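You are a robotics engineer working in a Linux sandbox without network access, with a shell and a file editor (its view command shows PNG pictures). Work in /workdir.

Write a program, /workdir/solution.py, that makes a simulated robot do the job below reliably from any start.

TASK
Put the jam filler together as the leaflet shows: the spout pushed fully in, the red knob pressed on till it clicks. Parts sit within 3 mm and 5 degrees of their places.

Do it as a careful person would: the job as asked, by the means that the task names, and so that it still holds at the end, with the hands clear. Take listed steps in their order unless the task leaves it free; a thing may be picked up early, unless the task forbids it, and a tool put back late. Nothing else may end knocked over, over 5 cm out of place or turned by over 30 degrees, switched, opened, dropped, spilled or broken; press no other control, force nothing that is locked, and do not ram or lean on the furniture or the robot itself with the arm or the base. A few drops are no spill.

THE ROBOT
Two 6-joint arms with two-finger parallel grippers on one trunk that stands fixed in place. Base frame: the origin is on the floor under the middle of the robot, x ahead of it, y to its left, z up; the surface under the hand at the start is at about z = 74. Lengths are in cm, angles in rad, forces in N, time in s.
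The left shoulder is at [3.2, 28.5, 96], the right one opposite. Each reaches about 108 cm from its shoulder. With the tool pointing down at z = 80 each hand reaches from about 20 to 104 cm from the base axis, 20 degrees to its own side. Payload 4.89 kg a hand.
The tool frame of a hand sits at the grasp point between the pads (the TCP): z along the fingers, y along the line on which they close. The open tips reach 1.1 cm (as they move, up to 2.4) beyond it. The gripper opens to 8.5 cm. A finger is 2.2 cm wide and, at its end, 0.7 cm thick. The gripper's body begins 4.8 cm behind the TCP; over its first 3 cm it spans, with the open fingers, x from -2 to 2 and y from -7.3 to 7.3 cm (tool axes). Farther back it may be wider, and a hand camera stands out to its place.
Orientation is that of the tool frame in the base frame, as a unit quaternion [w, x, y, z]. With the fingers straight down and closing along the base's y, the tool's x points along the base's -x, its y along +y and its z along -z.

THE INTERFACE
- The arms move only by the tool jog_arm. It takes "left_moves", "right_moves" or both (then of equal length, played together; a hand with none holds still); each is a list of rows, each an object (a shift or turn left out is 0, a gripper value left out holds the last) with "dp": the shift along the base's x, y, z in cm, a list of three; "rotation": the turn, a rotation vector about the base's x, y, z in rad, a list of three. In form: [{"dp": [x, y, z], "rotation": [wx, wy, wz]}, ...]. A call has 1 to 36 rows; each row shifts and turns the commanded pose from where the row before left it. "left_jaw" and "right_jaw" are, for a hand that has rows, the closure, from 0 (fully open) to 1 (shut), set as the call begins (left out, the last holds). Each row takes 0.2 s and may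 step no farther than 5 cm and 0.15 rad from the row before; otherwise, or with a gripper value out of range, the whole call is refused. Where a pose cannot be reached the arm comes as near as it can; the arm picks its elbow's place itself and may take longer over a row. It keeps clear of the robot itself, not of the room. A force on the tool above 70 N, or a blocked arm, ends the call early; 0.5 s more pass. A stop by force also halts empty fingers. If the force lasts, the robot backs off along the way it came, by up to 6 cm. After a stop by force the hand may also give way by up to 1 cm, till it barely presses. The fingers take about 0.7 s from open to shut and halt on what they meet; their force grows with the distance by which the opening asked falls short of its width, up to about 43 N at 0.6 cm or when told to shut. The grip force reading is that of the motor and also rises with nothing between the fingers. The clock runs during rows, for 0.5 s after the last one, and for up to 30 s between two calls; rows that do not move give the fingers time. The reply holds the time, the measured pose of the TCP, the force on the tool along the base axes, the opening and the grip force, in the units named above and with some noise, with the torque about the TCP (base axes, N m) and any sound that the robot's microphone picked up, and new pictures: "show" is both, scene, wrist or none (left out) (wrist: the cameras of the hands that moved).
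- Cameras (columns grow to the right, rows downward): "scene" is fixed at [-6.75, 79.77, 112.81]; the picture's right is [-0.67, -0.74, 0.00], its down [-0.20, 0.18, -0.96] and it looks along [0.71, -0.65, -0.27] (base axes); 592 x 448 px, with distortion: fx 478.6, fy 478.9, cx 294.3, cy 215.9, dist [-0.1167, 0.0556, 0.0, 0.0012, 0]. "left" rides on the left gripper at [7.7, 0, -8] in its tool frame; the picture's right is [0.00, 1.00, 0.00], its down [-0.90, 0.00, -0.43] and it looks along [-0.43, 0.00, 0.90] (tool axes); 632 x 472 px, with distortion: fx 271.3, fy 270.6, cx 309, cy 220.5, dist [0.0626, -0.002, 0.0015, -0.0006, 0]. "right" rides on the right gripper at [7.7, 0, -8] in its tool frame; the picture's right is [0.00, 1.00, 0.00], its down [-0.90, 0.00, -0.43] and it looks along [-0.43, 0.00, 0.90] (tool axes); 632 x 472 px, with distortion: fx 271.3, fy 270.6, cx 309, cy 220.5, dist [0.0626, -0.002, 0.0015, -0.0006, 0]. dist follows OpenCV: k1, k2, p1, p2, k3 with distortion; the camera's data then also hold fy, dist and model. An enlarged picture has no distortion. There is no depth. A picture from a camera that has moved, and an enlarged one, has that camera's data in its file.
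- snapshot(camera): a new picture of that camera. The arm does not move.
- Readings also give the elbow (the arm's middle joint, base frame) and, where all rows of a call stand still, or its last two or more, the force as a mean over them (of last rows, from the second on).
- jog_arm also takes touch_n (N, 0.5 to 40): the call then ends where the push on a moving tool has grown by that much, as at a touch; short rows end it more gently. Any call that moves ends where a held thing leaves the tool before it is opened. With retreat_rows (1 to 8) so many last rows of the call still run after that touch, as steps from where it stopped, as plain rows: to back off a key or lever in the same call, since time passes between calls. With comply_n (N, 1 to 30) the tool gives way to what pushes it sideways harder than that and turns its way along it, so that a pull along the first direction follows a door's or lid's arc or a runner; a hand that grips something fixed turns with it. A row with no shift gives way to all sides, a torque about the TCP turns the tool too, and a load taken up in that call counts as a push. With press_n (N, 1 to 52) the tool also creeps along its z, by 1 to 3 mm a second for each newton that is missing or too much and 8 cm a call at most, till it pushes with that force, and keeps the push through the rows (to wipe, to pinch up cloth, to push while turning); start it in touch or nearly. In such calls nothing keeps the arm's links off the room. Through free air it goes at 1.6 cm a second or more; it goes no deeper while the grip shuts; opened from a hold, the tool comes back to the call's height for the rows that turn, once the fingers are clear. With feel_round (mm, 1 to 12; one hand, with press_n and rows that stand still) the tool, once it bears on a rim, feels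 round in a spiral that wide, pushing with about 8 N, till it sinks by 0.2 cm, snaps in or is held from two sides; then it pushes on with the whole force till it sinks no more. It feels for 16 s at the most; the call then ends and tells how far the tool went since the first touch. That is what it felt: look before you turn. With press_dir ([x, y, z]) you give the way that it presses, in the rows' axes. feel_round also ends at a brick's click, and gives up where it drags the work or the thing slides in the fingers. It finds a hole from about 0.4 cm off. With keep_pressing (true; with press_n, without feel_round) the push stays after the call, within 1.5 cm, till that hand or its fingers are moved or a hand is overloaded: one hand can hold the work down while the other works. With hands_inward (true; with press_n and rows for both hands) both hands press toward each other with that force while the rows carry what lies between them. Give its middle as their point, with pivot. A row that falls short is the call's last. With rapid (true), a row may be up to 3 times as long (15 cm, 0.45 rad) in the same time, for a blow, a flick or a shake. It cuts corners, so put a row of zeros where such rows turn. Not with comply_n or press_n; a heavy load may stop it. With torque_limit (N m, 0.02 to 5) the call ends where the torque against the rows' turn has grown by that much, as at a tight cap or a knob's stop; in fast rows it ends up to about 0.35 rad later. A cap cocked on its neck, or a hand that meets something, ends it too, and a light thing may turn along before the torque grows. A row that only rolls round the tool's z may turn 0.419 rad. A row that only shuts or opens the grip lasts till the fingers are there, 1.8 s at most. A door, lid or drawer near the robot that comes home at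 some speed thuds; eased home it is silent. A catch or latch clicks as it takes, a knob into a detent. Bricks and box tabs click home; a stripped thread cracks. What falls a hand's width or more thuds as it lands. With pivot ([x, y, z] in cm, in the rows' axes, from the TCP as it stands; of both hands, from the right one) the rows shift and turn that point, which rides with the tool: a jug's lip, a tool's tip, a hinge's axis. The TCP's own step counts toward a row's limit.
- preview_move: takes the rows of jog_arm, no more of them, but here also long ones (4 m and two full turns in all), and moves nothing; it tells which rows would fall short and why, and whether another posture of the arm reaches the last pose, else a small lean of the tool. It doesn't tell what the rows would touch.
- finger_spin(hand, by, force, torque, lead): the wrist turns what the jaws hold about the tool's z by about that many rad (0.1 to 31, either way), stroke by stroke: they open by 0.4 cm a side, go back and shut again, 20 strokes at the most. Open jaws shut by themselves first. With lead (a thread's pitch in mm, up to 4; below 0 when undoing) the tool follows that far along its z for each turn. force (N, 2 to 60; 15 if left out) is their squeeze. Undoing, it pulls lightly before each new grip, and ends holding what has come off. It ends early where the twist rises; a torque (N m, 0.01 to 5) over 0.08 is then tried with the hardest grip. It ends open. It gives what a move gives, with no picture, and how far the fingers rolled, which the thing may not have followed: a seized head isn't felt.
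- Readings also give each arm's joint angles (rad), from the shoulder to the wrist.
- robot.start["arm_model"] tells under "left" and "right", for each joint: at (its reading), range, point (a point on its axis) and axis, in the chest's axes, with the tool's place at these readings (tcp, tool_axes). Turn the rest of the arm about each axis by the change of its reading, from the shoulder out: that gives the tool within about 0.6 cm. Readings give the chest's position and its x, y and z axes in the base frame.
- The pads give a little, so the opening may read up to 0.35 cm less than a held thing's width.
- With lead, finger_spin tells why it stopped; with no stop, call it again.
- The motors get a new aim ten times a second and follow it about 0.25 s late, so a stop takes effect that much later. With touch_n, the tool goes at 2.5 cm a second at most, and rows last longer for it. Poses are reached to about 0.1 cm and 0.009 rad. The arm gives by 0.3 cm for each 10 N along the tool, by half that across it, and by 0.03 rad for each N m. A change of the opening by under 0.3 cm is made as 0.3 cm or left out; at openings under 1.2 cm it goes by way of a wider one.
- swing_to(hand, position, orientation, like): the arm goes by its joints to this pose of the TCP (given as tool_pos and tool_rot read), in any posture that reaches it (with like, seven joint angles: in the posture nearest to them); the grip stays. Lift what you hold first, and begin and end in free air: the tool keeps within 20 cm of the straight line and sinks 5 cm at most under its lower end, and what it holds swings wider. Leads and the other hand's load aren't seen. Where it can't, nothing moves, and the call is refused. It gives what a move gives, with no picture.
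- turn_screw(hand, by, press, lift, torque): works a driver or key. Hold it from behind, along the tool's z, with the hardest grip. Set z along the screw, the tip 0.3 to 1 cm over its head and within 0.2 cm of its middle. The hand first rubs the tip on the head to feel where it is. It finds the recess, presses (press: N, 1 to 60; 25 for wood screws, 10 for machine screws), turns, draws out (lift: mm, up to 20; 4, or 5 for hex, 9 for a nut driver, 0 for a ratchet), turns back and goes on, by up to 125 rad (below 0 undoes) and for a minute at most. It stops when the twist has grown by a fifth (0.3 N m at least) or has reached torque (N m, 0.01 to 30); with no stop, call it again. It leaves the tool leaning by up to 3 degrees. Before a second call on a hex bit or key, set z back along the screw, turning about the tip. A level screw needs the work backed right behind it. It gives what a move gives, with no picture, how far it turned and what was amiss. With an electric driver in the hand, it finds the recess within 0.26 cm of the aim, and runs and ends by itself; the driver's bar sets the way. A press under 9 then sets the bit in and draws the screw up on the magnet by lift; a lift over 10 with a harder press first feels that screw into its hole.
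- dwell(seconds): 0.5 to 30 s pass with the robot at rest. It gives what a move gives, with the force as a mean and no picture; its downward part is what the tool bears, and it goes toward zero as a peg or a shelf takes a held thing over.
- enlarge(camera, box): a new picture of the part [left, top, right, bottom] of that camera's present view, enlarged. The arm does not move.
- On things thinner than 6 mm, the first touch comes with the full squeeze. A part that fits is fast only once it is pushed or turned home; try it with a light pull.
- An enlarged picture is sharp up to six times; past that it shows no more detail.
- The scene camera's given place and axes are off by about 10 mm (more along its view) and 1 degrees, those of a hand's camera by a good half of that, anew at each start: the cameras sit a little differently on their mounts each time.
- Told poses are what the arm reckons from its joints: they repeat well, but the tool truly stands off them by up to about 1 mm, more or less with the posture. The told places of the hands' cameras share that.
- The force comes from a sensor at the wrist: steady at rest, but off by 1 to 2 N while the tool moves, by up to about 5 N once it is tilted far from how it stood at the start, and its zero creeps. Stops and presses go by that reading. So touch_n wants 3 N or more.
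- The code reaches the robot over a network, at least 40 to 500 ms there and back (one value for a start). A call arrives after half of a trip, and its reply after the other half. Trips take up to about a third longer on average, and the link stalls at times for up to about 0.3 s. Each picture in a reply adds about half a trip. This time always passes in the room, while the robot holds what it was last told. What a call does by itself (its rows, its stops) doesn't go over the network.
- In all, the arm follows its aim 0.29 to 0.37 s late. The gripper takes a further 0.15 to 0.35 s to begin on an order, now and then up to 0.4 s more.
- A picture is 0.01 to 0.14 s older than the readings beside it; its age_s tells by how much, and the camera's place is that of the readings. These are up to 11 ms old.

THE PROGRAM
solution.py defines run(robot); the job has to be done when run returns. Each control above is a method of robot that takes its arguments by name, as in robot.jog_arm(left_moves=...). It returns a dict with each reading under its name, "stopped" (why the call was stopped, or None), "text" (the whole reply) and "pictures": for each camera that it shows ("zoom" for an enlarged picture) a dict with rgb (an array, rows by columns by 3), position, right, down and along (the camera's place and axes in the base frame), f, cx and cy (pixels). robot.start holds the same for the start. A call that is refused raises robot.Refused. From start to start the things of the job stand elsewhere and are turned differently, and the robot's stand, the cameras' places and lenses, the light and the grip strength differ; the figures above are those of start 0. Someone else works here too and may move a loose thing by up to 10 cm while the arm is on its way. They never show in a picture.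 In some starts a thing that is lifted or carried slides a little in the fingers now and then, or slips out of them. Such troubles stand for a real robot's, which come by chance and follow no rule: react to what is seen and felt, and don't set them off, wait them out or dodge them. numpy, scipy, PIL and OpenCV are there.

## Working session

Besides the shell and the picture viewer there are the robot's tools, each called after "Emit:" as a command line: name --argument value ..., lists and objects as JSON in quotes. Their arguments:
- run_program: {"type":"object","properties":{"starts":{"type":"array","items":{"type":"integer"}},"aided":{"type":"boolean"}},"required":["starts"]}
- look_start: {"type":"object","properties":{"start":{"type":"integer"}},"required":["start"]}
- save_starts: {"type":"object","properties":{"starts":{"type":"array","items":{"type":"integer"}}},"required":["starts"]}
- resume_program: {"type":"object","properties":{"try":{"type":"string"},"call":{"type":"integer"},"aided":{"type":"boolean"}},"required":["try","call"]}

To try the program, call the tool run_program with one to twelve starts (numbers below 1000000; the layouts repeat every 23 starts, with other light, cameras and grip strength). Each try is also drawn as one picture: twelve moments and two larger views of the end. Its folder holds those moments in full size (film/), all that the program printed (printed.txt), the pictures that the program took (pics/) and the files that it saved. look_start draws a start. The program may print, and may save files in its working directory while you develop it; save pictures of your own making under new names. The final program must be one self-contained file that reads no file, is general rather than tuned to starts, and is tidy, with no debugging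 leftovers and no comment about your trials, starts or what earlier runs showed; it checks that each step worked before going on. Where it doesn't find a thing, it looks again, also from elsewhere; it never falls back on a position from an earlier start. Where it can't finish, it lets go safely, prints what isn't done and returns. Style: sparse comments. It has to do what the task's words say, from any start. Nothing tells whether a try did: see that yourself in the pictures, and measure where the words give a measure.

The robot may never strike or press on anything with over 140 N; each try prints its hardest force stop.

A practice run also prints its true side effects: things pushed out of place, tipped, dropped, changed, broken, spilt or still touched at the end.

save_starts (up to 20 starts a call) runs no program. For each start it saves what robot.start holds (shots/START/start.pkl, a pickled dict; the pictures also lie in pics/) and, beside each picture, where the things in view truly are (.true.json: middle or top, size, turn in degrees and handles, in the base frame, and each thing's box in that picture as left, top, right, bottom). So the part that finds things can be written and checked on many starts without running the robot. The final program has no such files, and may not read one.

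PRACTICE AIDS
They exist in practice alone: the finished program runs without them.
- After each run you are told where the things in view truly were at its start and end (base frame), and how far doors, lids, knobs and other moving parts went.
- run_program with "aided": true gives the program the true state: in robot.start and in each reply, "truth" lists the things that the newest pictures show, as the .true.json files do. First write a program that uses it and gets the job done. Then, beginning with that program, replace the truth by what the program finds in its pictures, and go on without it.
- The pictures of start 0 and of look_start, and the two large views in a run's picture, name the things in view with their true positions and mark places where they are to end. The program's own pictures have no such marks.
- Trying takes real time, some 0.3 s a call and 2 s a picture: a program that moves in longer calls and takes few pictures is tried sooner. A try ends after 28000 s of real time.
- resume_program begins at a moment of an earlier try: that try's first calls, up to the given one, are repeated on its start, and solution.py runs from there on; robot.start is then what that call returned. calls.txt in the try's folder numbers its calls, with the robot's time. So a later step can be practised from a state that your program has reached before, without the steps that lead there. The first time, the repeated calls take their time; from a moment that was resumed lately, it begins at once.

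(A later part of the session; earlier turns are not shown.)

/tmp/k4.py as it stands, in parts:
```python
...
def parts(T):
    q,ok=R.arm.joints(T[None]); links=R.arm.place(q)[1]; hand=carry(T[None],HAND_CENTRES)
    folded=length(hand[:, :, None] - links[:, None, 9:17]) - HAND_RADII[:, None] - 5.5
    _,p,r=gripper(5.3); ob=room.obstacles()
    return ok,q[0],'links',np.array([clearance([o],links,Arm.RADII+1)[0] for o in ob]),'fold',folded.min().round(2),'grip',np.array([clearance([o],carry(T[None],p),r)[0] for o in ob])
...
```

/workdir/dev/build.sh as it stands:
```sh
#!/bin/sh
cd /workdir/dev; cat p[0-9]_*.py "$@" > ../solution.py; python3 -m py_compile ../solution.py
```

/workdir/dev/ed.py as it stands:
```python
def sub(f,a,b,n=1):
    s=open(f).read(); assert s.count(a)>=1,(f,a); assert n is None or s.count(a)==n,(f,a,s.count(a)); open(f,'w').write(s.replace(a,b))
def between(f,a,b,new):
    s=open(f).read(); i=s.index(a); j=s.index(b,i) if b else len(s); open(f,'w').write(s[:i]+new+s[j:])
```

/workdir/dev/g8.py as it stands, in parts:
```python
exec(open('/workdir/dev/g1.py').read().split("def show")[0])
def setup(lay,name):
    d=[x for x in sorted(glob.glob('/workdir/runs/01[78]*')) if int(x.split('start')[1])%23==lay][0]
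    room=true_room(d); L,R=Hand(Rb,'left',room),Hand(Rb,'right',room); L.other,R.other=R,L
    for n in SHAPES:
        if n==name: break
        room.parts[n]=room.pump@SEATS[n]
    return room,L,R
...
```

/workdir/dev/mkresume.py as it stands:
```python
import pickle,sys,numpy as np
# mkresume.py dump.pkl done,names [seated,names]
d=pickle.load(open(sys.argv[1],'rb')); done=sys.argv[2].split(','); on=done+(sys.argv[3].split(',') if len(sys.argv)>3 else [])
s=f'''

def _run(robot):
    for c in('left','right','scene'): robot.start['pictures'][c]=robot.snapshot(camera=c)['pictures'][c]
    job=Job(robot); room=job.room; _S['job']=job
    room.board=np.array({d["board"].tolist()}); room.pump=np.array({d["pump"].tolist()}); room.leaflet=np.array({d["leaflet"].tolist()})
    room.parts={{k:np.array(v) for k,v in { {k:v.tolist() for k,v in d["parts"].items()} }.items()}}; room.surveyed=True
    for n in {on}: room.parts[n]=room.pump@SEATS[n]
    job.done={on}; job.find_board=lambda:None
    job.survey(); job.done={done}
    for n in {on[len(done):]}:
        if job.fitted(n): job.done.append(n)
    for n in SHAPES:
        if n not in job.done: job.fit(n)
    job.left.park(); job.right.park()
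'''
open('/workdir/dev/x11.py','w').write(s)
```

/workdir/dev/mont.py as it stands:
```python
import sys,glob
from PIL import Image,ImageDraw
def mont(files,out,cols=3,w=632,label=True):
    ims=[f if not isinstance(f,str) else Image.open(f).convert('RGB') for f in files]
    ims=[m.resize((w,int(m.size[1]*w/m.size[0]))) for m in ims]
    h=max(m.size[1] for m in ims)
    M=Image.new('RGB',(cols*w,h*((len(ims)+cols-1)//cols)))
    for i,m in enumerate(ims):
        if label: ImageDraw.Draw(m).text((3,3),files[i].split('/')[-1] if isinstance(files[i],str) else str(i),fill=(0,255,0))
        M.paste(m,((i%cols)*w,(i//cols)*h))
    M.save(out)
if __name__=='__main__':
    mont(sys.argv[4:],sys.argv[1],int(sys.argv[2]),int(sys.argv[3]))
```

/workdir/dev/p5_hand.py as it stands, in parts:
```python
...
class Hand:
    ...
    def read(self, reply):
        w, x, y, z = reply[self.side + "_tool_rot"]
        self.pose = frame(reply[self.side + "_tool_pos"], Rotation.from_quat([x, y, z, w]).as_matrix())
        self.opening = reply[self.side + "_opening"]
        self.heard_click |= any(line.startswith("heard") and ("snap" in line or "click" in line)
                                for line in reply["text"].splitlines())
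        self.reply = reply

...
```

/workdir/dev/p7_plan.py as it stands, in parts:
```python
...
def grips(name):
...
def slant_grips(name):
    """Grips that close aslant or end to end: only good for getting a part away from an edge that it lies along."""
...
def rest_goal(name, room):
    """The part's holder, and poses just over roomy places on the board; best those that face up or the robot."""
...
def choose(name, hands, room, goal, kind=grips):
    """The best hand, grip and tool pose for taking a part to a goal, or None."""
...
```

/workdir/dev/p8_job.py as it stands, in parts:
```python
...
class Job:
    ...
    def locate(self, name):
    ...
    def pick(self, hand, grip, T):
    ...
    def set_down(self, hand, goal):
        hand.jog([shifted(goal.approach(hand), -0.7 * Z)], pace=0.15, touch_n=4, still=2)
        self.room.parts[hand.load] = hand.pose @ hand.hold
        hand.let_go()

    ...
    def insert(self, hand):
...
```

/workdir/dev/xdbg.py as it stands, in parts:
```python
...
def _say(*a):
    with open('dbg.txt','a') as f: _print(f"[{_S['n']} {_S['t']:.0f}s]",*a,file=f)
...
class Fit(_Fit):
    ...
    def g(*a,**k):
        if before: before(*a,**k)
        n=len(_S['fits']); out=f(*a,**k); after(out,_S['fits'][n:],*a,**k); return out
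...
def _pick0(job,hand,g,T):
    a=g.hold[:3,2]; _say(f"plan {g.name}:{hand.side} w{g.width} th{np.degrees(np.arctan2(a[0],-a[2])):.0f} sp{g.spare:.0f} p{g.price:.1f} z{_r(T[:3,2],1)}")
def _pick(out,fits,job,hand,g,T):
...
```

```bash
cd /workdir; cat > /tmp/e5.py <<'E'
exec(open('/workdir/dev/g8.py').read().split("if __name__")[0])
room,L,R=setup(15,'spring'); del room.parts['spring']
pickle.dump(dict(board=room.board,pump=room.pump,leaflet=room.leaflet,parts=room.parts),open('/tmp/r15.pkl','wb'))
E
python3 -W ignore /tmp/e5.py; python3 dev/mkresume.py /tmp/r15.pkl ball; python3 - <<'E'
import sys; sys.path.insert(0,'/workdir/dev')
from ed import *
sub('/workdir/dev/xdbg.py','''th{np.degrees(np.arctan2(a[0],-a[2])):.0f} sp''','''th{np.degrees(np.arctan2(a[0],-a[2])):.0f} sl{np.degrees(np.arcsin(a[1])):.0f} sp''')
E
dev/build.sh xdbg.py x11.py
```

```text
(no output)
```

Emit:
resume_program --try "052_start268" --call 82 --aided true

```text
start 268: the program ran to its end; ended at 815 s after 218 calls; force stops 0; side effects: none; picture: runs/053_start268/film.png
truly, at the start (base frame, cm): valve ball middle [69.0, -3.0, 77.0], turned -90.0 degrees; return spring middle [83.2, 13.4, 75.2], turned -10.0 degrees; plunger middle [84.0, -4.0, 81.5], turned -90.0 degrees; jam hopper middle [83.6, -49.6, 77.7], turned 23.0 degrees; hopper cover middle [65.3, -37.4, 76.6], turned 74.0 degrees; filling spout middle [67.5, -14.9, 77.2], turned 172.0 degrees; palm knob middle [62.0, -23.0, 75.5], turned 135.0 degrees
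truly, at the end (base frame, cm): return spring middle [81.0, -16.0, 80.4], turned 166.0 degrees; jam hopper middle [81.0, -16.0, 86.2], turned -119.0 degrees; hopper cover middle [81.0, -16.0, 90.9], turned 94.0 degrees; filling spout middle [73.9, -16.0, 79.7], turned -7.0 degrees; palm knob middle [81.0, -16.0, 95.0], turned 145.0 degrees
```

```bash
cd /workdir; python3 -W ignore dev/lg.py runs/053*; grep -n "spring" runs/053_start268/dbg.txt | cut -c1-170; python3 dev/mont.py /tmp/b.png 3 600 $(ls runs/053_start268/o*_pick_spring.jpg) $(ls runs/053_start268/o*_inspect_spring.jpg)
```

```text
== 053_start268
[38 284s] stock plunger,spout,cover,knob,hopper,spring
[46 339s] inspect spring True [0.36,0.14] [-2.6,28.8,-0.0] [1.0,-0.02,0.01] err[-0.12,-0.05,0.23] tilt 90/90 alt 0.12
[46 339s] plan spring:right w3.2 th0 sl-90 sp2 p0.7 z[0.0,0.5,-0.9]
[55 395s]    miss right [0.02,0.27,0.08] [-0.0,-0.0,0.001] 22 {'pace': 2.2}
[58 406s] set down
[63 419s] plan spring:left w2.1 th-40 sl0 sp2 p1.4 z[0.7,0.3,-0.6]
[72 475s]    miss left [-0.06,0.26,0.08] [-0.003,0.004,0.003] 34 {'pace': 2.2}
[114 572s] plan hopper:right w4.12 th80 sl0 sp2 p1.1 z[-0.0,-0.3,-0.9]
[123 602s]    miss right [-0.08,-0.27,-0.17] [0.003,-0.002,-0.002] 33 {'pace': 2.2}
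[218 814s] end
1:[38 284s] stock {'plunger': ([2.9, 12.0, 6.3], 0), 'spout': ([-13.4, 1.1, 2.0], 90), 'cover': ([-15.7, -21.4, 1.4], 0), 'knob': ([-19.1, -7.0, 0.4], 1), 'hopper': ([2.5
2:[38 284s]   likely {'plunger': 0.53, 'spout': 0.23, 'cover': 0.82, 'knob': 0.78, 'hopper': 0.61, 'spring': 0.18}
6:[46 339s] inspect spring True [0.36, 0.14] [-2.6, 28.8, -0.0] [1.0, -0.02, 0.01] err[-0.12, -0.05, 0.23] tilt 90/90 alt 0.12
7:[46 339s] plan spring:right w3.2 th0 sl-90 sp2 p0.7 z[0.0, 0.5, -0.9]
15:[63 419s] inspect spring True [0.3, 0.32] [-1.5, 20.1, 1.0] [-0.94, -0.34, -0.01] err[0.18, 0.07, 0.06] tilt 90/90 alt 0.16
16:[63 419s] plan spring:left w2.1 th-40 sl0 sp2 p1.4 z[0.7, 0.3, -0.6]
20:[74 475s] aligned spring [0.31] dhold [-0.11, 0.01, -0.01] 2.3 err[0.05, -0.06, -0.0] tilt 2/3 far
22:[78 484s] aligned spring [0.28, 0.36] dhold [0.04, 0.07, -0.05] 0.9 err[0.04, -0.02, 0.03] tilt 1/1 close
28:[85 508s] seated spring True err[-0.01, -0.01, 0.05] tilt 0/0
```

View /tmp/b.png

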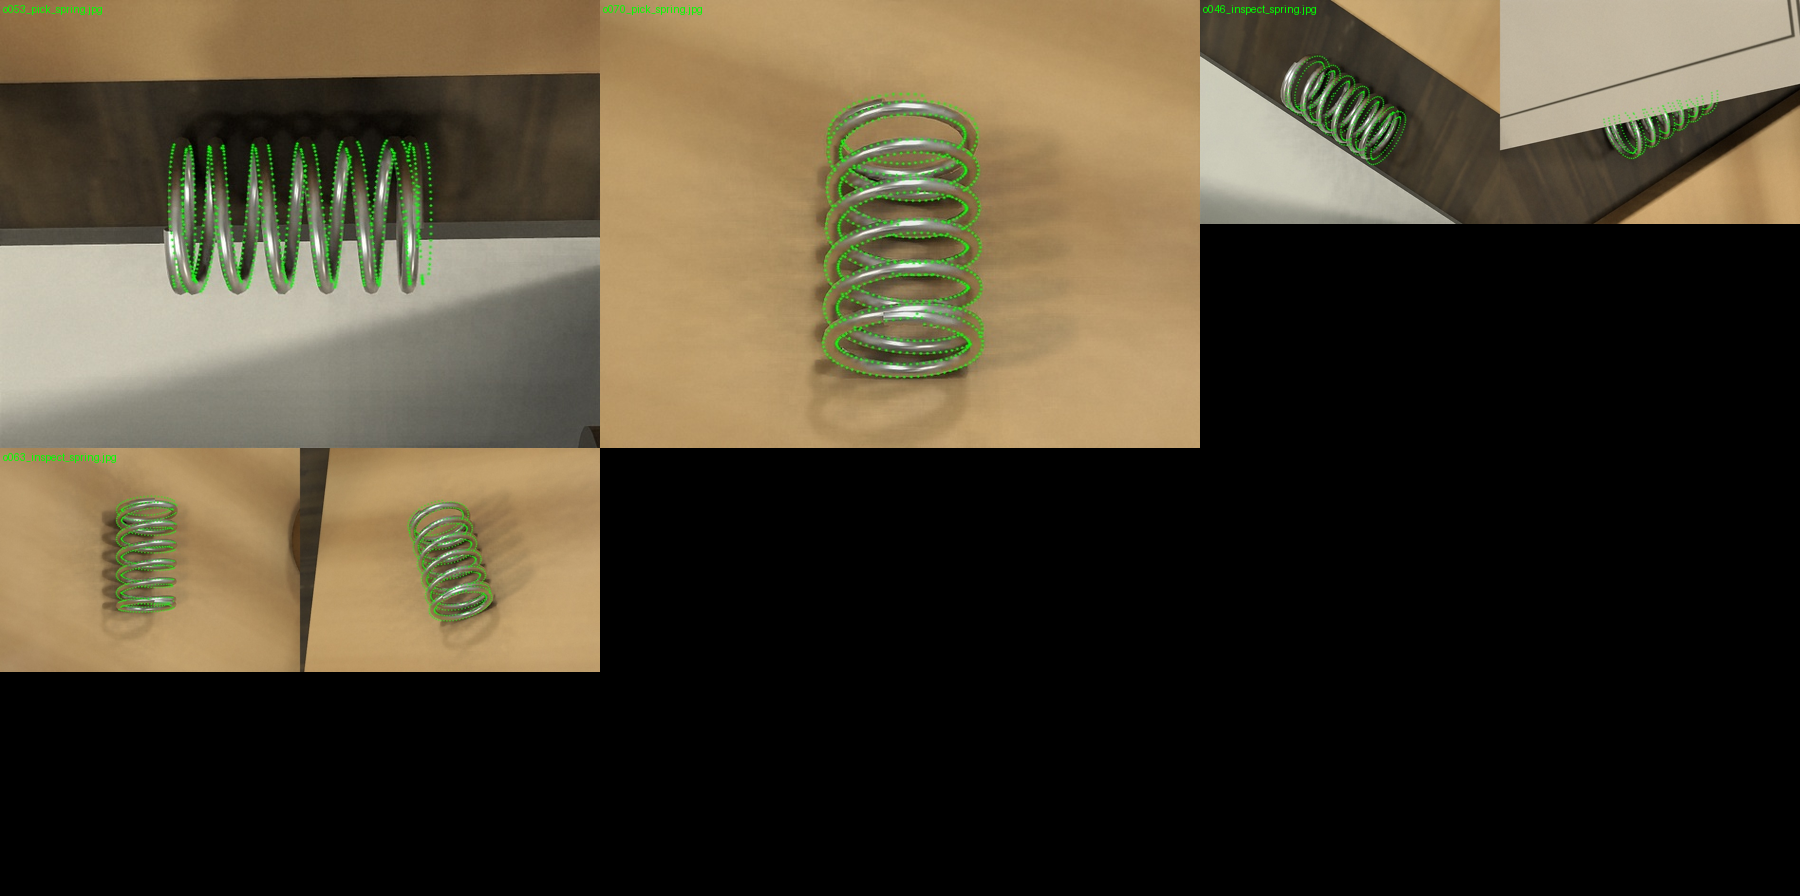

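```bash
cd /workdir; cat > dev/x14.py <<'E'

_b=grips('ball'); _b[:]=[g for g in _b if abs(g.hold[0,3])>.3]
_add=Job.add; _F={'knob':2}
def _forced(job,name):
    while _F.get(name):
        want=(22,45)[_F[name]-1]; _F[name]-=1
        job.locate(name); goal=rest_goal(name,job.room)
        plan=choose(name,job.hands,job.room,goal,lambda n:[g for g in slant_grips(n) if abs(abs(np.degrees(np.arcsin(g.hold[1,2])))-want)<2])
        if not plan: _say('!! no slant plan',want); continue
        job.pick(*plan); job.set_down(plan[0],goal)
    return _add(job,name)
Job.add=_forced
E
dev/build.sh xdbg.py x14.py
```

```text
(no output)
```

Emit:
run_program --starts '[265,269,270]' --aided true

```text
start 265: the program ran to its end; ended at 833 s after 274 calls; force stops 0; side effects: none; picture: runs/054_start265/film.png
truly, at the start (base frame, cm): valve ball middle [69.0, -3.0, 77.0], turned -90.0 degrees; return spring middle [84.8, 9.8, 76.8], turned 114.0 degrees; plunger middle [84.0, -4.0, 81.5], turned -90.0 degrees; jam hopper middle [95.4, -33.8, 77.7], turned 102.0 degrees; hopper cover middle [66.4, -40.4, 76.4], turned 10.0 degrees; filling spout middle [67.5, -14.9, 77.2], turned 177.0 degrees; palm knob middle [79.9, 14.5, 75.7], turned -109.0 degrees; leaflet middle [78.8, 36.8, 87.3], turned -86.0 degrees; filler pump middle [79.5, -16.0, 79.5], turned -90.0 degrees; filler board middle [76.5, -16.0, 75.7], turned -90.0 degrees
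truly, at the end (base frame, cm): valve ball middle [81.0, -16.0, 78.8], turned -100.0 degrees; return spring middle [81.0, -16.0, 80.4], turned 85.0 degrees; plunger middle [81.0, -16.0, 88.3], turned -103.0 degrees; jam hopper middle [81.0, -16.1, 86.2], turned -139.0 degrees; hopper cover middle [81.1, -16.0, 90.9], turned 31.0 degrees; filling spout middle [73.9, -16.0, 79.7], turned 73.0 degrees; palm knob middle [81.0, -16.0, 95.0], turned 55.0 degrees
no clear way for the hopper

start 269: the program ran to its end; ended at 625 s after 246 calls; force stops 0; side effects: none; picture: runs/054_start269/film.png
truly, at the start (base frame, cm): valve ball middle [64.0, 2.0, 77.0], turned -90.0 degrees; return spring middle [70.4, 9.8, 76.8], turned 45.0 degrees; plunger middle [79.0, 1.0, 81.5], turned -90.0 degrees; jam hopper middle [80.4, -27.8, 79.2], turned -169.0 degrees; hopper cover middle [61.9, -39.0, 76.2], turned 27.0 degrees; filling spout middle [62.5, -9.9, 77.2], turned 174.0 degrees; palm knob middle [89.1, 3.1, 75.7], turned 20.0 degrees; leaflet middle [76.4, 39.4, 87.3], turned -91.0 degrees; filler pump middle [74.5, -11.0, 79.5], turned -90.0 degrees; filler board middle [71.5, -11.0, 75.7], turned -90.0 degrees
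truly, at the end (base frame, cm): valve ball middle [76.0, -11.0, 78.8], turned -104.0 degrees; return spring middle [76.0, -11.0, 80.4], turned 26.0 degrees; plunger middle [76.0, -11.0, 88.3], turned -100.0 degrees; jam hopper middle [76.1, -10.9, 86.2], turned -150.0 degrees; hopper cover middle [76.0, -10.9, 90.9], turned 57.0 degrees; filling spout middle [68.9, -11.0, 79.7], turned 72.0 degrees; palm knob middle [76.0, -11.0, 95.0], turned -140.0 degrees; leaflet middle [76.4, 39.4, 87.3], turned -91.0 degrees

start 270: the program ran to its end; ended at 880 s after 312 calls; force stops 0; side effects: none; picture: runs/054_start270/film.png
truly, at the start (base frame, cm): valve ball middle [64.0, 7.0, 77.0], turned -90.0 degrees; return spring middle [69.8, 4.3, 76.8], turned 1.0 degrees; plunger middle [79.0, 6.0, 81.5], turned -90.0 degrees; jam hopper middle [89.6, -25.6, 77.7], turned 145.0 degrees; hopper cover middle [63.2, -28.7, 76.6], turned -23.0 degrees; filling spout middle [62.5, -4.9, 77.2], turned 177.0 degrees; palm knob middle [68.2, 24.0, 75.7], turned 166.0 degrees; leaflet middle [74.9, 46.6, 87.3], turned -92.0 degrees; filler pump middle [74.5, -6.0, 79.5], turned -90.0 degrees; filler board middle [71.5, -6.0, 75.7], turned -90.0 degrees
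truly, at the end (base frame, cm): valve ball middle [76.0, -6.0, 78.8], turned 133.0 degrees; return spring middle [76.0, -6.0, 80.4], turned -31.0 degrees; plunger middle [76.0, -6.0, 88.3], turned -100.0 degrees; jam hopper middle [76.0, -6.0, 86.2], turned -36.0 degrees; hopper cover middle [76.1, -6.0, 90.9], turned 2.0 degrees; filling spout middle [68.9, -6.0, 79.7], turned 70.0 degrees; palm knob middle [76.0, -6.0, 95.0], turned 129.0 degrees
no clear way for the hopper
the cover slipped out of the fingers
```

```bash
cd /workdir; for d in runs/054*; do echo == $d; grep -E "ball|knob|picked|set down|!!" $d/dbg.txt | grep -v "stock\|likely" | cut -c1-150 | awk '/ball/||/knob/||/!!/{p=1} /plan (spring|plunger|hopper|cover|spout)/{p=0} p' | grep -v "aligned knob" ; done
```

```text
== runs/054_start265
[45 120s] inspect ball True [0.82, 0.81] [-11.8, 13.0, 1.8] [0.0, 0.0, 1.0] err[0.25, -0.02, -0.02] tilt 0/0 alt 0.0
[45 120s] plan ball:right w1.6 th0 sl0 sp1 p2.5 z[-0.0, -0.0, -1.0]
[53 153s] picked 0.83 moved [-0.31, 0.02, -0.0] open 1.55 43.7
[56 157s] aligned ball [0.58, 0.83] dhold [-0.1, 0.03, -0.05] 0.0 err[0.12, 0.05, 0.06] tilt 0/0 far
[59 162s] aligned ball [0.45, 0.83] dhold [-0.0, -0.0, 0.0] 0.0 err[0.06, -0.03, 0.07] tilt 0/0 close
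[65 176s] seated ball True err[0.07, -0.01, -0.0] tilt 0/1
[78 224s] picked 0.13 moved [-0.2, 0.08, 0.02] open 2.0 43.9
[103 297s] picked 0.67 moved [-0.32, 0.01, -0.01] open 1.2 43.2
[128 368s] picked 0.45 moved [-0.03, -0.03, -0.09] open 4.15 43.0
[132 378s] !! no clear way for the hopper
[137 413s] set down
[151 450s] picked 0.75 moved [-0.01, 0.0, -0.04] open 0.45 41.2
[175 510s] picked 0.79 moved [-0.02, -0.02, -0.02] open 2.55 43.9
[195 567s] inspect knob True [0.63, 0.69] [-1.1, 30.5, 0.5] [-0.01, 0.68, -0.73] err[0.12, 0.0, -0.04] tilt 137/137 alt 0.69
[195 567s] !! no slant plan 45
[201 609s] inspect knob True [0.64, 0.63] [-1.2, 30.4, 0.6] [-0.01, 0.67, -0.74] err[-0.0, -0.1, 0.05] tilt 138/137 alt 0.73
[201 609s] plan knob:right w3.7 th-165 sl-22 sp1 p3.4 z[-0.0, 0.3, -1.0]
[208 637s] picked 0.45 moved [-0.1, -0.02, -0.05] open 3.65 43.7
[215 671s] set down
[219 684s] inspect knob True [0.7, 0.7] [-10.7, -19.4, 1.7] [0.78, -0.63, -0.02] err[-0.25, 0.06, 0.05] tilt 91/90 alt 0.3
[219 684s] plan knob:right w3.6 th-40 sl0 sp2 p0.6 z[-0.6, 0.5, -0.6]
[226 710s] picked 0.65 moved [0.28, -0.13, -0.05] open 3.48 44.2
[240 743s] seated knob True [0.87, 0.91] [-0.01, 0.1, 0.16] 0.5 err[0.06, -0.02, 0.0] tilt 1/0
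[248 764s] seated knob True [0.89, 0.91] [-0.01, 0.08, 0.04] 0.1 err[0.06, 0.07, -0.02] tilt 0/0
[259 793s] picked 0.53 moved [-0.11, 0.01, 0.01] open 2.27 43.3
== runs/054_start269
[45 98s] inspect ball True [0.85, 0.77] [-12.0, 13.0, 1.7] [0.0, 0.0, 1.0] err[0.03, -0.04, -0.02] tilt 0/0 alt 0.0
[45 98s] plan ball:left w1.6 th0 sl0 sp1 p2.5 z[-0.0, 0.0, -1.0]
[52 124s] picked 0.76 moved [0.06, -0.05, -0.0] open 1.6 25.8
[55 128s] aligned ball [0.7, 0.67] dhold [0.11, -0.03, -0.08] 0.0 err[0.02, 0.0, 0.05] tilt 0/0 far
[58 131s] aligned ball [0.55, 0.63] dhold [0.03, 0.01, -0.01] 0.0 err[0.03, 0.04, 0.06] tilt 0/0 close
[64 145s] seated ball True err[0.03, -0.02, 0.05] tilt 0/0
[76 184s] picked 0.23 moved [-0.03, 0.04, -0.01] open 1.99 26.1
[101 241s] picked 0.65 moved [0.06, 0.08, -0.01] open 1.21 25.7
[125 289s] picked 0.59 moved [-0.01, -0.04, 0.02] open 0.51 23.6
[149 339s] picked 0.81 moved [-0.05, 0.0, -0.01] open 2.54 25.3
[169 390s] inspect knob True [0.75, 0.7] [13.1, 14.1, 0.5] [0.42, 0.52, -0.74] err[-0.01, -0.06, 0.07] tilt 138/138 alt 0.6
[169 390s] !! no slant plan 45
[174 426s] inspect knob True [0.73, 0.7] [13.1, 14.1, 0.5] [0.42, 0.52, -0.74] err[0.01, -0.07, 0.05] tilt 138/138 alt 0.48
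[174 426s] plan knob:right w3.7 th150 sl22 sp1 p3.2 z[0.1, 0.0, -1.0]
[182 454s] picked 0.67 moved [-0.07, 0.19, 0.02] open 3.63 25.9
[187 480s] set down
[191 487s] inspect knob True [0.7, 0.69] [-8.6, -16.5, 1.8] [-0.47, 0.88, -0.0] err[0.04, 0.0, 0.02] tilt 90/90 alt 0.36
[191 487s] plan knob:right w3.6 th-40 sl0 sp2 p0.6 z[0.4, -0.7, -0.6]
[198 516s] picked 0.66 moved [0.05, 0.11, -0.01] open 3.55 25.6
[212 546s] seated knob True [0.85, 0.78] [0.03, 0.03, 0.09] 1.8 err[0.06, 0.01, -0.01] tilt 2/0
[220 564s] seated knob True [0.88, 0.87] [0.03, -0.03, -0.03] 2.6 err[0.06, -0.05, -0.04] tilt 3/0
[231 590s] picked 0.54 moved [0.09, 0.07, -0.0] open 2.26 25.6
== runs/054_start270
[45 104s] inspect ball True [0.87, 0.79] [-12.0, 13.0, 1.8] [0.0, 0.0, 1.0] err[0.04, 0.05, -0.05] tilt 0/0 alt 0.0
[45 104s] plan ball:right w1.6 th0 sl0 sp1 p2.5 z[-0.0, -0.0, -1.0]
[53 135s] picked 0.8 moved [-0.02, -0.07, 0.01] open 1.6 28.4
[56 139s] aligned ball [0.62] dhold [-0.04, 0.01, -0.03] 0.0 err[0.02, 0.0, -0.08] tilt 0/0 far
[59 143s] aligned ball [0.46] dhold [-0.04, -0.01, -0.0] 0.0 err[0.06, 0.02, -0.14] tilt 0/0 close
[65 158s] seated ball True err[0.02, 0.02, -0.04] tilt 0/163
[78 195s] picked 0.22 moved [0.05, 0.01, -0.0] open 2.04 28.2
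[104 262s] picked 0.69 moved [-0.04, -0.13, 0.0] open 1.2 28.2
[129 319s] picked 0.63 moved [0.01, -0.09, -0.01] open 4.08 27.8
[135 340s] !! no clear way for the hopper
[140 371s] set down
[156 415s] picked 0.72 moved [0.11, 0.03, -0.0] open 0.52 26.1
[184 485s] picked 0.79 moved [0.05, 0.04, -0.01] open 2.56 28.2
[187 492s] !! the cover slipped out of the fingers
[205 545s] picked 0.77 moved [-0.02, -0.02, -0.02] open 2.52 27.8
[227 611s] inspect knob True [0.7, 0.67] [-7.9, 30.1, 0.5] [0.04, 0.68, -0.74] err[-0.06, 0.15, -0.01] tilt 137/137 alt 0.61
[227 611s] !! no slant plan 45
[231 637s] inspect knob True [0.68, 0.61] [-7.9, 30.1, 0.5] [0.04, 0.68, -0.74] err[-0.05, 0.12, -0.04] tilt 137/137 alt 0.6
[231 637s] plan knob:right w3.7 th-165 sl-22 sp1 p3.4 z[-0.2, 0.4, -0.9]
[239 666s] picked 0.42 moved [-0.03, -0.14, -0.01] open 3.64 28.3
[244 690s] set down
[248 701s] inspect knob True [0.66, 0.61] [-10.9, -11.5, 1.8] [0.76, -0.65, -0.02] err[-0.03, -0.09, -0.02] tilt 91/90 alt 0.3
[248 701s] plan knob:right w3.6 th-30 sl0 sp2 p0.4 z[-0.7, 0.6, -0.5]
[255 729s] picked 0.62 moved [0.0, 0.08, 0.01] open 3.52 27.9
[270 762s] seated knob True [0.86, 0.78] [0.01, 0.08, 0.16] 0.4 err[0.04, 0.0, -0.02] tilt 0/0
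[280 791s] seated knob True [0.88, 0.79] [-0.0, 0.05, 0.05] 0.3 err[-0.08, 0.07, -0.04] tilt 0/0
[293 825s] picked 0.53 moved [-0.03, -0.17, -0.02] open 2.27 27.8
```

```bash
cd /workdir; dev/build.sh; cp solution.py dev/final_055.py; awk 'length>120{print FILENAME": "FNR": "length}' solution.py; grep -n "open(\|truth\|pickle\|_say" solution.py; diff dev/final_050.py solution.py; python3 -c "import solution"; rm -rf __pycache__
```

```text
1277c1277
<     def __init__(self, name, width, point, depth, lean, spare, price):
---
>     def __init__(self, name, width, point, depth, lean, spare, price, slant=0):
1279c1279
<         R = turn(Y, 180 - lean)
---
>         R = turn(Y, 180 - lean) @ turn(X, slant)
1300a1301,1316
>     if name == "ball":
>         found += [Grip(name, width, side * X, depth, 0, 1, 2 - depth) for side in (0.55, -0.55) for _, depth in places]
>     return sorted((grip for grip in found if grip.fits()), key=lambda grip: grip.price)
> 
> 
> @functools.lru_cache(None)
> def slant_grips(name):
>     """Grips that close aslant or end to end: only good for getting a part away from an edge that it lies along."""
>     found, centre = [], SHAPES[name].centre
>     if name == "spring":
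>         found = [Grip(name, 3.2, centre + side * X, depth, 0, spare, abs(side) - depth + 1, 90)
>                  for side in (0, 0.5, -0.5) for depth in (0.7, 0.3) for spare in (2, 1)]
>     if name == "knob":
>         found = [Grip(name, width, centre, depth, lean, 1.2, 1 - depth, sign * slant)
>                  for slant, width in ((22, 3.7), (45, 3.7), (90, 3.1)) for sign in (1, -1) for depth in (1.0, 0.4)
>                  for lean in (range(-180, 180, 15) if slant < 90 else (0,))]
1336c1352,1353
<         T = self.poses @ inverse(frame(hold[:3, 3], bases(hold[:3, 2], np.cross(Y, hold[:3, 2]))))
---
>         axis = hold[:3, 2]
>         T = self.poses @ inverse(frame(hold[:3, 3], bases(axis, np.cross(Y, axis) if abs(axis[1]) < 0.9 else Z)))
1380c1397
< def choose(name, hands, room, goal):
---
> def choose(name, hands, room, goal, kind=grips):
1384c1401
<     for grip in grips(name):
---
>     for grip in kind(name):
1770c1787
<         plan = choose(name, self.hands, self.room, goal)
---
>         plan = choose(name, self.hands, self.room, goal) or choose(name, self.hands, self.room, goal, slant_grips)
```

Emit:
run_program --starts '[271,272,273,274,275,276,277,278]'

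```text
start 271: the program ran to its end; ended at 546 s after 228 calls; force stops 0; side effects: none; picture: runs/055_start271/film.png
truly, at the start (base frame, cm): valve ball middle [69.0, 7.0, 77.0], turned -90.0 degrees; return spring middle [85.5, 17.5, 76.8], turned -54.0 degrees; plunger middle [84.0, 6.0, 81.5], turned -90.0 degrees; jam hopper middle [88.4, -26.5, 79.2], turned 80.0 degrees; hopper cover middle [68.2, -31.0, 76.6], turned 62.0 degrees; filling spout middle [67.5, -4.9, 77.2], turned 169.0 degrees; palm knob middle [76.9, 19.1, 76.7], turned 76.0 degrees; filler pump middle [79.5, -6.0, 79.5], turned -90.0 degrees; filler board middle [76.5, -6.0, 75.7], turned -90.0 degrees; leaflet middle [80.2, 44.8, 87.3], turned -93.0 degrees
truly, at the end (base frame, cm): valve ball middle [80.9, -6.0, 78.8], turned -167.0 degrees; return spring middle [81.0, -6.0, 80.4], turned -60.0 degrees; plunger middle [81.0, -6.0, 88.3], turned -10.0 degrees; jam hopper middle [80.9, -6.0, 86.2], turned 90.0 degrees; hopper cover middle [81.0, -6.0, 90.9], turned 82.0 degrees; filling spout middle [73.9, -6.0, 79.7], turned 73.0 degrees; palm knob middle [81.0, -6.0, 95.0], turned 45.0 degrees

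start 272: the program ran to its end; ended at 572 s after 225 calls; force stops 0; side effects: none; picture: runs/055_start272/film.png
truly, at the start (base frame, cm): valve ball middle [69.0, 7.0, 77.0], turned -90.0 degrees; return spring middle [65.2, -12.6, 76.8], turned -16.0 degrees; plunger middle [84.0, 6.0, 81.5], turned -90.0 degrees; jam hopper middle [86.0, -29.3, 79.2], turned 50.0 degrees; hopper cover middle [68.0, -28.8, 76.6], turned -83.0 degrees; filling spout middle [67.5, -4.9, 77.2], turned 169.0 degrees; palm knob middle [73.6, 14.0, 76.7], turned -113.0 degrees; leaflet middle [74.1, 45.6, 87.3], turned -84.0 degrees; filler board middle [76.5, -6.0, 75.7], turned -90.0 degrees; filler pump middle [79.5, -6.0, 79.5], turned -90.0 degrees
truly, at the end (base frame, cm): valve ball middle [81.0, -6.0, 78.8], turned -99.0 degrees; plunger middle [81.0, -6.0, 88.3], turned -10.0 degrees; jam hopper middle [81.0, -6.1, 86.2], turned 70.0 degrees; hopper cover middle [81.1, -6.0, 90.9], turned -63.0 degrees; filling spout middle [73.9, -6.0, 79.7], turned 1.0 degrees; palm knob middle [81.0, -6.0, 95.0], turned -73.0 degrees; leaflet middle [74.1, 45.6, 87.3], turned -84.0 degrees

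start 273: the program ran to its end; ended at 1004 s after 345 calls; force stops 0; side effects: none; picture: runs/055_start273/film.png
truly, at the start (base frame, cm): valve ball middle [74.0, 7.0, 77.0], turned -90.0 degrees; return spring middle [70.3, 12.4, 76.8], turned -52.0 degrees; plunger middle [89.0, 6.0, 81.5], turned -90.0 degrees; jam hopper middle [98.2, -23.1, 78.4], turned 71.0 degrees; hopper cover middle [75.7, -31.8, 76.6], turned -103.0 degrees; filling spout middle [72.5, -4.9, 77.2], turned 172.0 degrees; palm knob middle [87.1, 17.8, 76.7], turned -161.0 degrees; leaflet middle [85.7, 44.5, 87.3], turned -91.0 degrees; filler board middle [81.5, -6.0, 75.7], turned -90.0 degrees; filler pump middle [84.5, -6.0, 79.5], turned -90.0 degrees
truly, at the end (base frame, cm): valve ball middle [86.0, -6.0, 78.8], turned -100.0 degrees; return spring middle [86.0, -6.0, 80.4], turned -54.0 degrees; plunger middle [86.1, -6.0, 88.3], turned -84.0 degrees; jam hopper middle [86.1, -6.0, 86.2], turned 79.0 degrees; hopper cover middle [86.0, -6.0, 90.9], turned 147.0 degrees; filling spout middle [78.9, -6.0, 79.7], turned 70.0 degrees; palm knob middle [86.1, -6.0, 95.0], turned -54.0 degrees
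the plunger keeps sliding in the fingers
the plunger keeps sliding in the fingers
the knob slipped out of the fingers
the knob slipped out of the fingers

start 274: the program ran to its end; ended at 593 s after 230 calls; force stops 0; side effects: none; picture: runs/055_start274/film.png
truly, at the start (base frame, cm): valve ball middle [64.0, 7.0, 77.0], turned -90.0 degrees; return spring middle [80.5, 18.9, 76.8], turned -24.0 degrees; plunger middle [79.0, 6.0, 81.5], turned -90.0 degrees; jam hopper middle [83.6, -28.8, 79.2], turned 63.0 degrees; hopper cover middle [62.2, -27.9, 76.6], turned -101.0 degrees; filling spout middle [62.5, -4.9, 77.2], turned 169.0 degrees; palm knob middle [68.8, 15.0, 76.7], turned -11.0 degrees; leaflet middle [71.5, 45.6, 87.3], turned -89.0 degrees; filler pump middle [74.5, -6.0, 79.5], turned -90.0 degrees; filler board middle [71.5, -6.0, 75.7], turned -90.0 degrees
truly, at the end (base frame, cm): valve ball middle [76.0, -6.1, 78.8], turned -36.0 degrees; return spring middle [76.0, -6.1, 80.4], turned -30.0 degrees; plunger middle [76.1, -6.0, 88.3], turned -100.0 degrees; jam hopper middle [76.0, -6.0, 86.2], turned 72.0 degrees; hopper cover middle [76.1, -6.0, 90.9], turned -81.0 degrees; filling spout middle [68.9, -6.0, 79.7], turned -60.0 degrees; palm knob middle [76.1, -6.0, 95.0], turned -22.0 degrees; leaflet middle [71.5, 45.6, 87.3], turned -89.0 degrees

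start 275: the program ran to its end; ended at 749 s after 296 calls; force stops 0; side effects: none; picture: runs/055_start275/film.png
truly, at the start (base frame, cm): valve ball middle [74.0, 7.0, 77.0], turned -90.0 degrees; return spring middle [79.2, 12.8, 76.8], turned -7.0 degrees; plunger middle [89.0, 6.0, 81.5], turned -90.0 degrees; jam hopper middle [98.4, -24.0, 78.4], turned 19.0 degrees; hopper cover middle [71.9, -28.3, 76.6], turned -19.0 degrees; filling spout middle [72.5, -4.9, 77.2], turned 171.0 degrees; palm knob middle [82.7, 17.4, 76.7], turned 8.0 degrees; leaflet middle [86.0, 44.5, 87.3], turned -94.0 degrees
truly, at the end (base frame, cm): valve ball middle [86.0, -6.1, 78.8], turned -117.0 degrees; return spring middle [86.0, -6.1, 80.4], turned -40.0 degrees; jam hopper middle [86.1, -6.0, 86.2], turned -13.0 degrees; hopper cover middle [86.1, -6.0, 90.9], turned -154.0 degrees; filling spout middle [78.9, -6.0, 79.7], turned -42.0 degrees; palm knob middle [86.1, -6.0, 95.0], turned -2.0 degrees
the hopper slipped out of the fingers
no clear way for the hopper
the cover slipped out of the fingers

start 276: the program ran to its end; ended at 656 s after 234 calls; force stops 0; side effects: none; picture: runs/055_start276/film.png
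truly, at the start (base frame, cm): valve ball middle [64.0, 7.0, 77.0], turned -90.0 degrees; return spring middle [66.4, 12.2, 76.8], turned 50.0 degrees; plunger middle [79.0, 6.0, 81.5], turned -90.0 degrees; jam hopper middle [83.6, -27.0, 79.2], turned 119.0 degrees; hopper cover middle [66.1, -26.6, 76.6], turned 47.0 degrees; filling spout middle [62.5, -4.9, 77.2], turned 169.0 degrees; palm knob middle [60.1, 13.6, 76.7], turned 168.0 degrees; leaflet middle [71.7, 45.4, 87.3], turned -83.0 degrees; filler pump middle [74.5, -6.0, 79.5], turned -90.0 degrees; filler board middle [71.5, -6.0, 75.7], turned -90.0 degrees
truly, at the end (base frame, cm): valve ball middle [76.0, -6.0, 78.8], turned -99.0 degrees; return spring middle [76.0, -6.0, 80.4], turned 50.0 degrees; plunger middle [76.1, -6.0, 88.3], turned -100.0 degrees; jam hopper middle [76.0, -5.9, 86.2], turned 147.0 degrees; hopper cover middle [76.1, -6.0, 90.9], turned 65.0 degrees; filling spout middle [68.9, -6.0, 79.7], turned -45.0 degrees; palm knob middle [76.1, -6.0, 95.0], turned 148.0 degrees; leaflet middle [71.7, 45.4, 87.3], turned -83.0 degrees

start 277: the program ran to its end; ended at 543 s after 228 calls; force stops 0; side effects: none; picture: runs/055_start277/film.png
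truly, at the start (base frame, cm): valve ball middle [74.0, 7.0, 77.0], turned -90.0 degrees; return spring middle [79.7, 10.2, 76.8], turned -28.0 degrees; plunger middle [89.0, 6.0, 81.5], turned -90.0 degrees; jam hopper middle [90.7, -25.8, 79.2], turned -117.0 degrees; hopper cover middle [74.5, -30.8, 76.6], turned -148.0 degrees; filling spout middle [72.5, -4.9, 77.2], turned 169.0 degrees; palm knob middle [87.5, 14.5, 76.7], turned 18.0 degrees; filler pump middle [84.5, -6.0, 79.5], turned -90.0 degrees; filler board middle [81.5, -6.0, 75.7], turned -90.0 degrees
truly, at the end (base frame, cm): valve ball middle [86.0, -6.1, 78.8], turned -102.0 degrees; return spring middle [86.0, -6.1, 80.4], turned -35.0 degrees; plunger middle [86.1, -6.0, 88.3], turned -90.0 degrees; jam hopper middle [86.1, -6.0, 86.2], turned -106.0 degrees; hopper cover middle [86.1, -6.1, 90.9], turned 102.0 degrees; filling spout middle [78.9, -6.0, 79.7], turned 73.0 degrees; palm knob middle [86.1, -6.0, 95.0], turned -33.0 degrees

start 278: the program ran to its end; ended at 646 s after 255 calls; force stops 0; side effects: none; picture: runs/055_start278/film.png
truly, at the start (base frame, cm): valve ball middle [74.0, 7.0, 77.0], turned -90.0 degrees; return spring middle [76.4, 11.1, 76.8], turned -73.0 degrees; plunger middle [89.0, 6.0, 81.5], turned -90.0 degrees; jam hopper middle [98.8, -27.5, 77.7], turned -115.0 degrees; hopper cover middle [72.6, -32.3, 76.3], turned -140.0 degrees; filling spout middle [72.5, -4.9, 77.2], turned 175.0 degrees; palm knob middle [85.8, 18.8, 76.7], turned -8.0 degrees; leaflet middle [78.7, 45.1, 87.3], turned -85.0 degrees; filler board middle [81.5, -6.0, 75.7], turned -90.0 degrees; filler pump middle [84.5, -6.0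, 79.5], turned -90.0 degrees
truly, at the end (base frame, cm): valve ball middle [86.0, -6.0, 78.8], turned -132.0 degrees; return spring middle [86.0, -6.0, 80.4], turned -45.0 degrees; plunger middle [86.0, -6.0, 88.3], turned -90.0 degrees; jam hopper middle [86.0, -6.1, 86.2], turned -11.0 degrees; hopper cover middle [86.1, -6.0, 90.9], turned 121.0 degrees; filling spout middle [78.9, -6.0, 79.7], turned 74.0 degrees; palm knob middle [86.0, -6.0, 95.0], turned -26.0 degrees
the knob is not where it was
```

```bash
cd /workdir; cmp solution.py dev/final_055.py && echo same; wc solution.py; ls runs | tail -12
```

```text
same
 1880 11762 92994 solution.py
053_start268
054_start265
054_start269
054_start270
055_start271
055_start272
055_start273
055_start274
055_start275
055_start276
055_start277
055_start278
```

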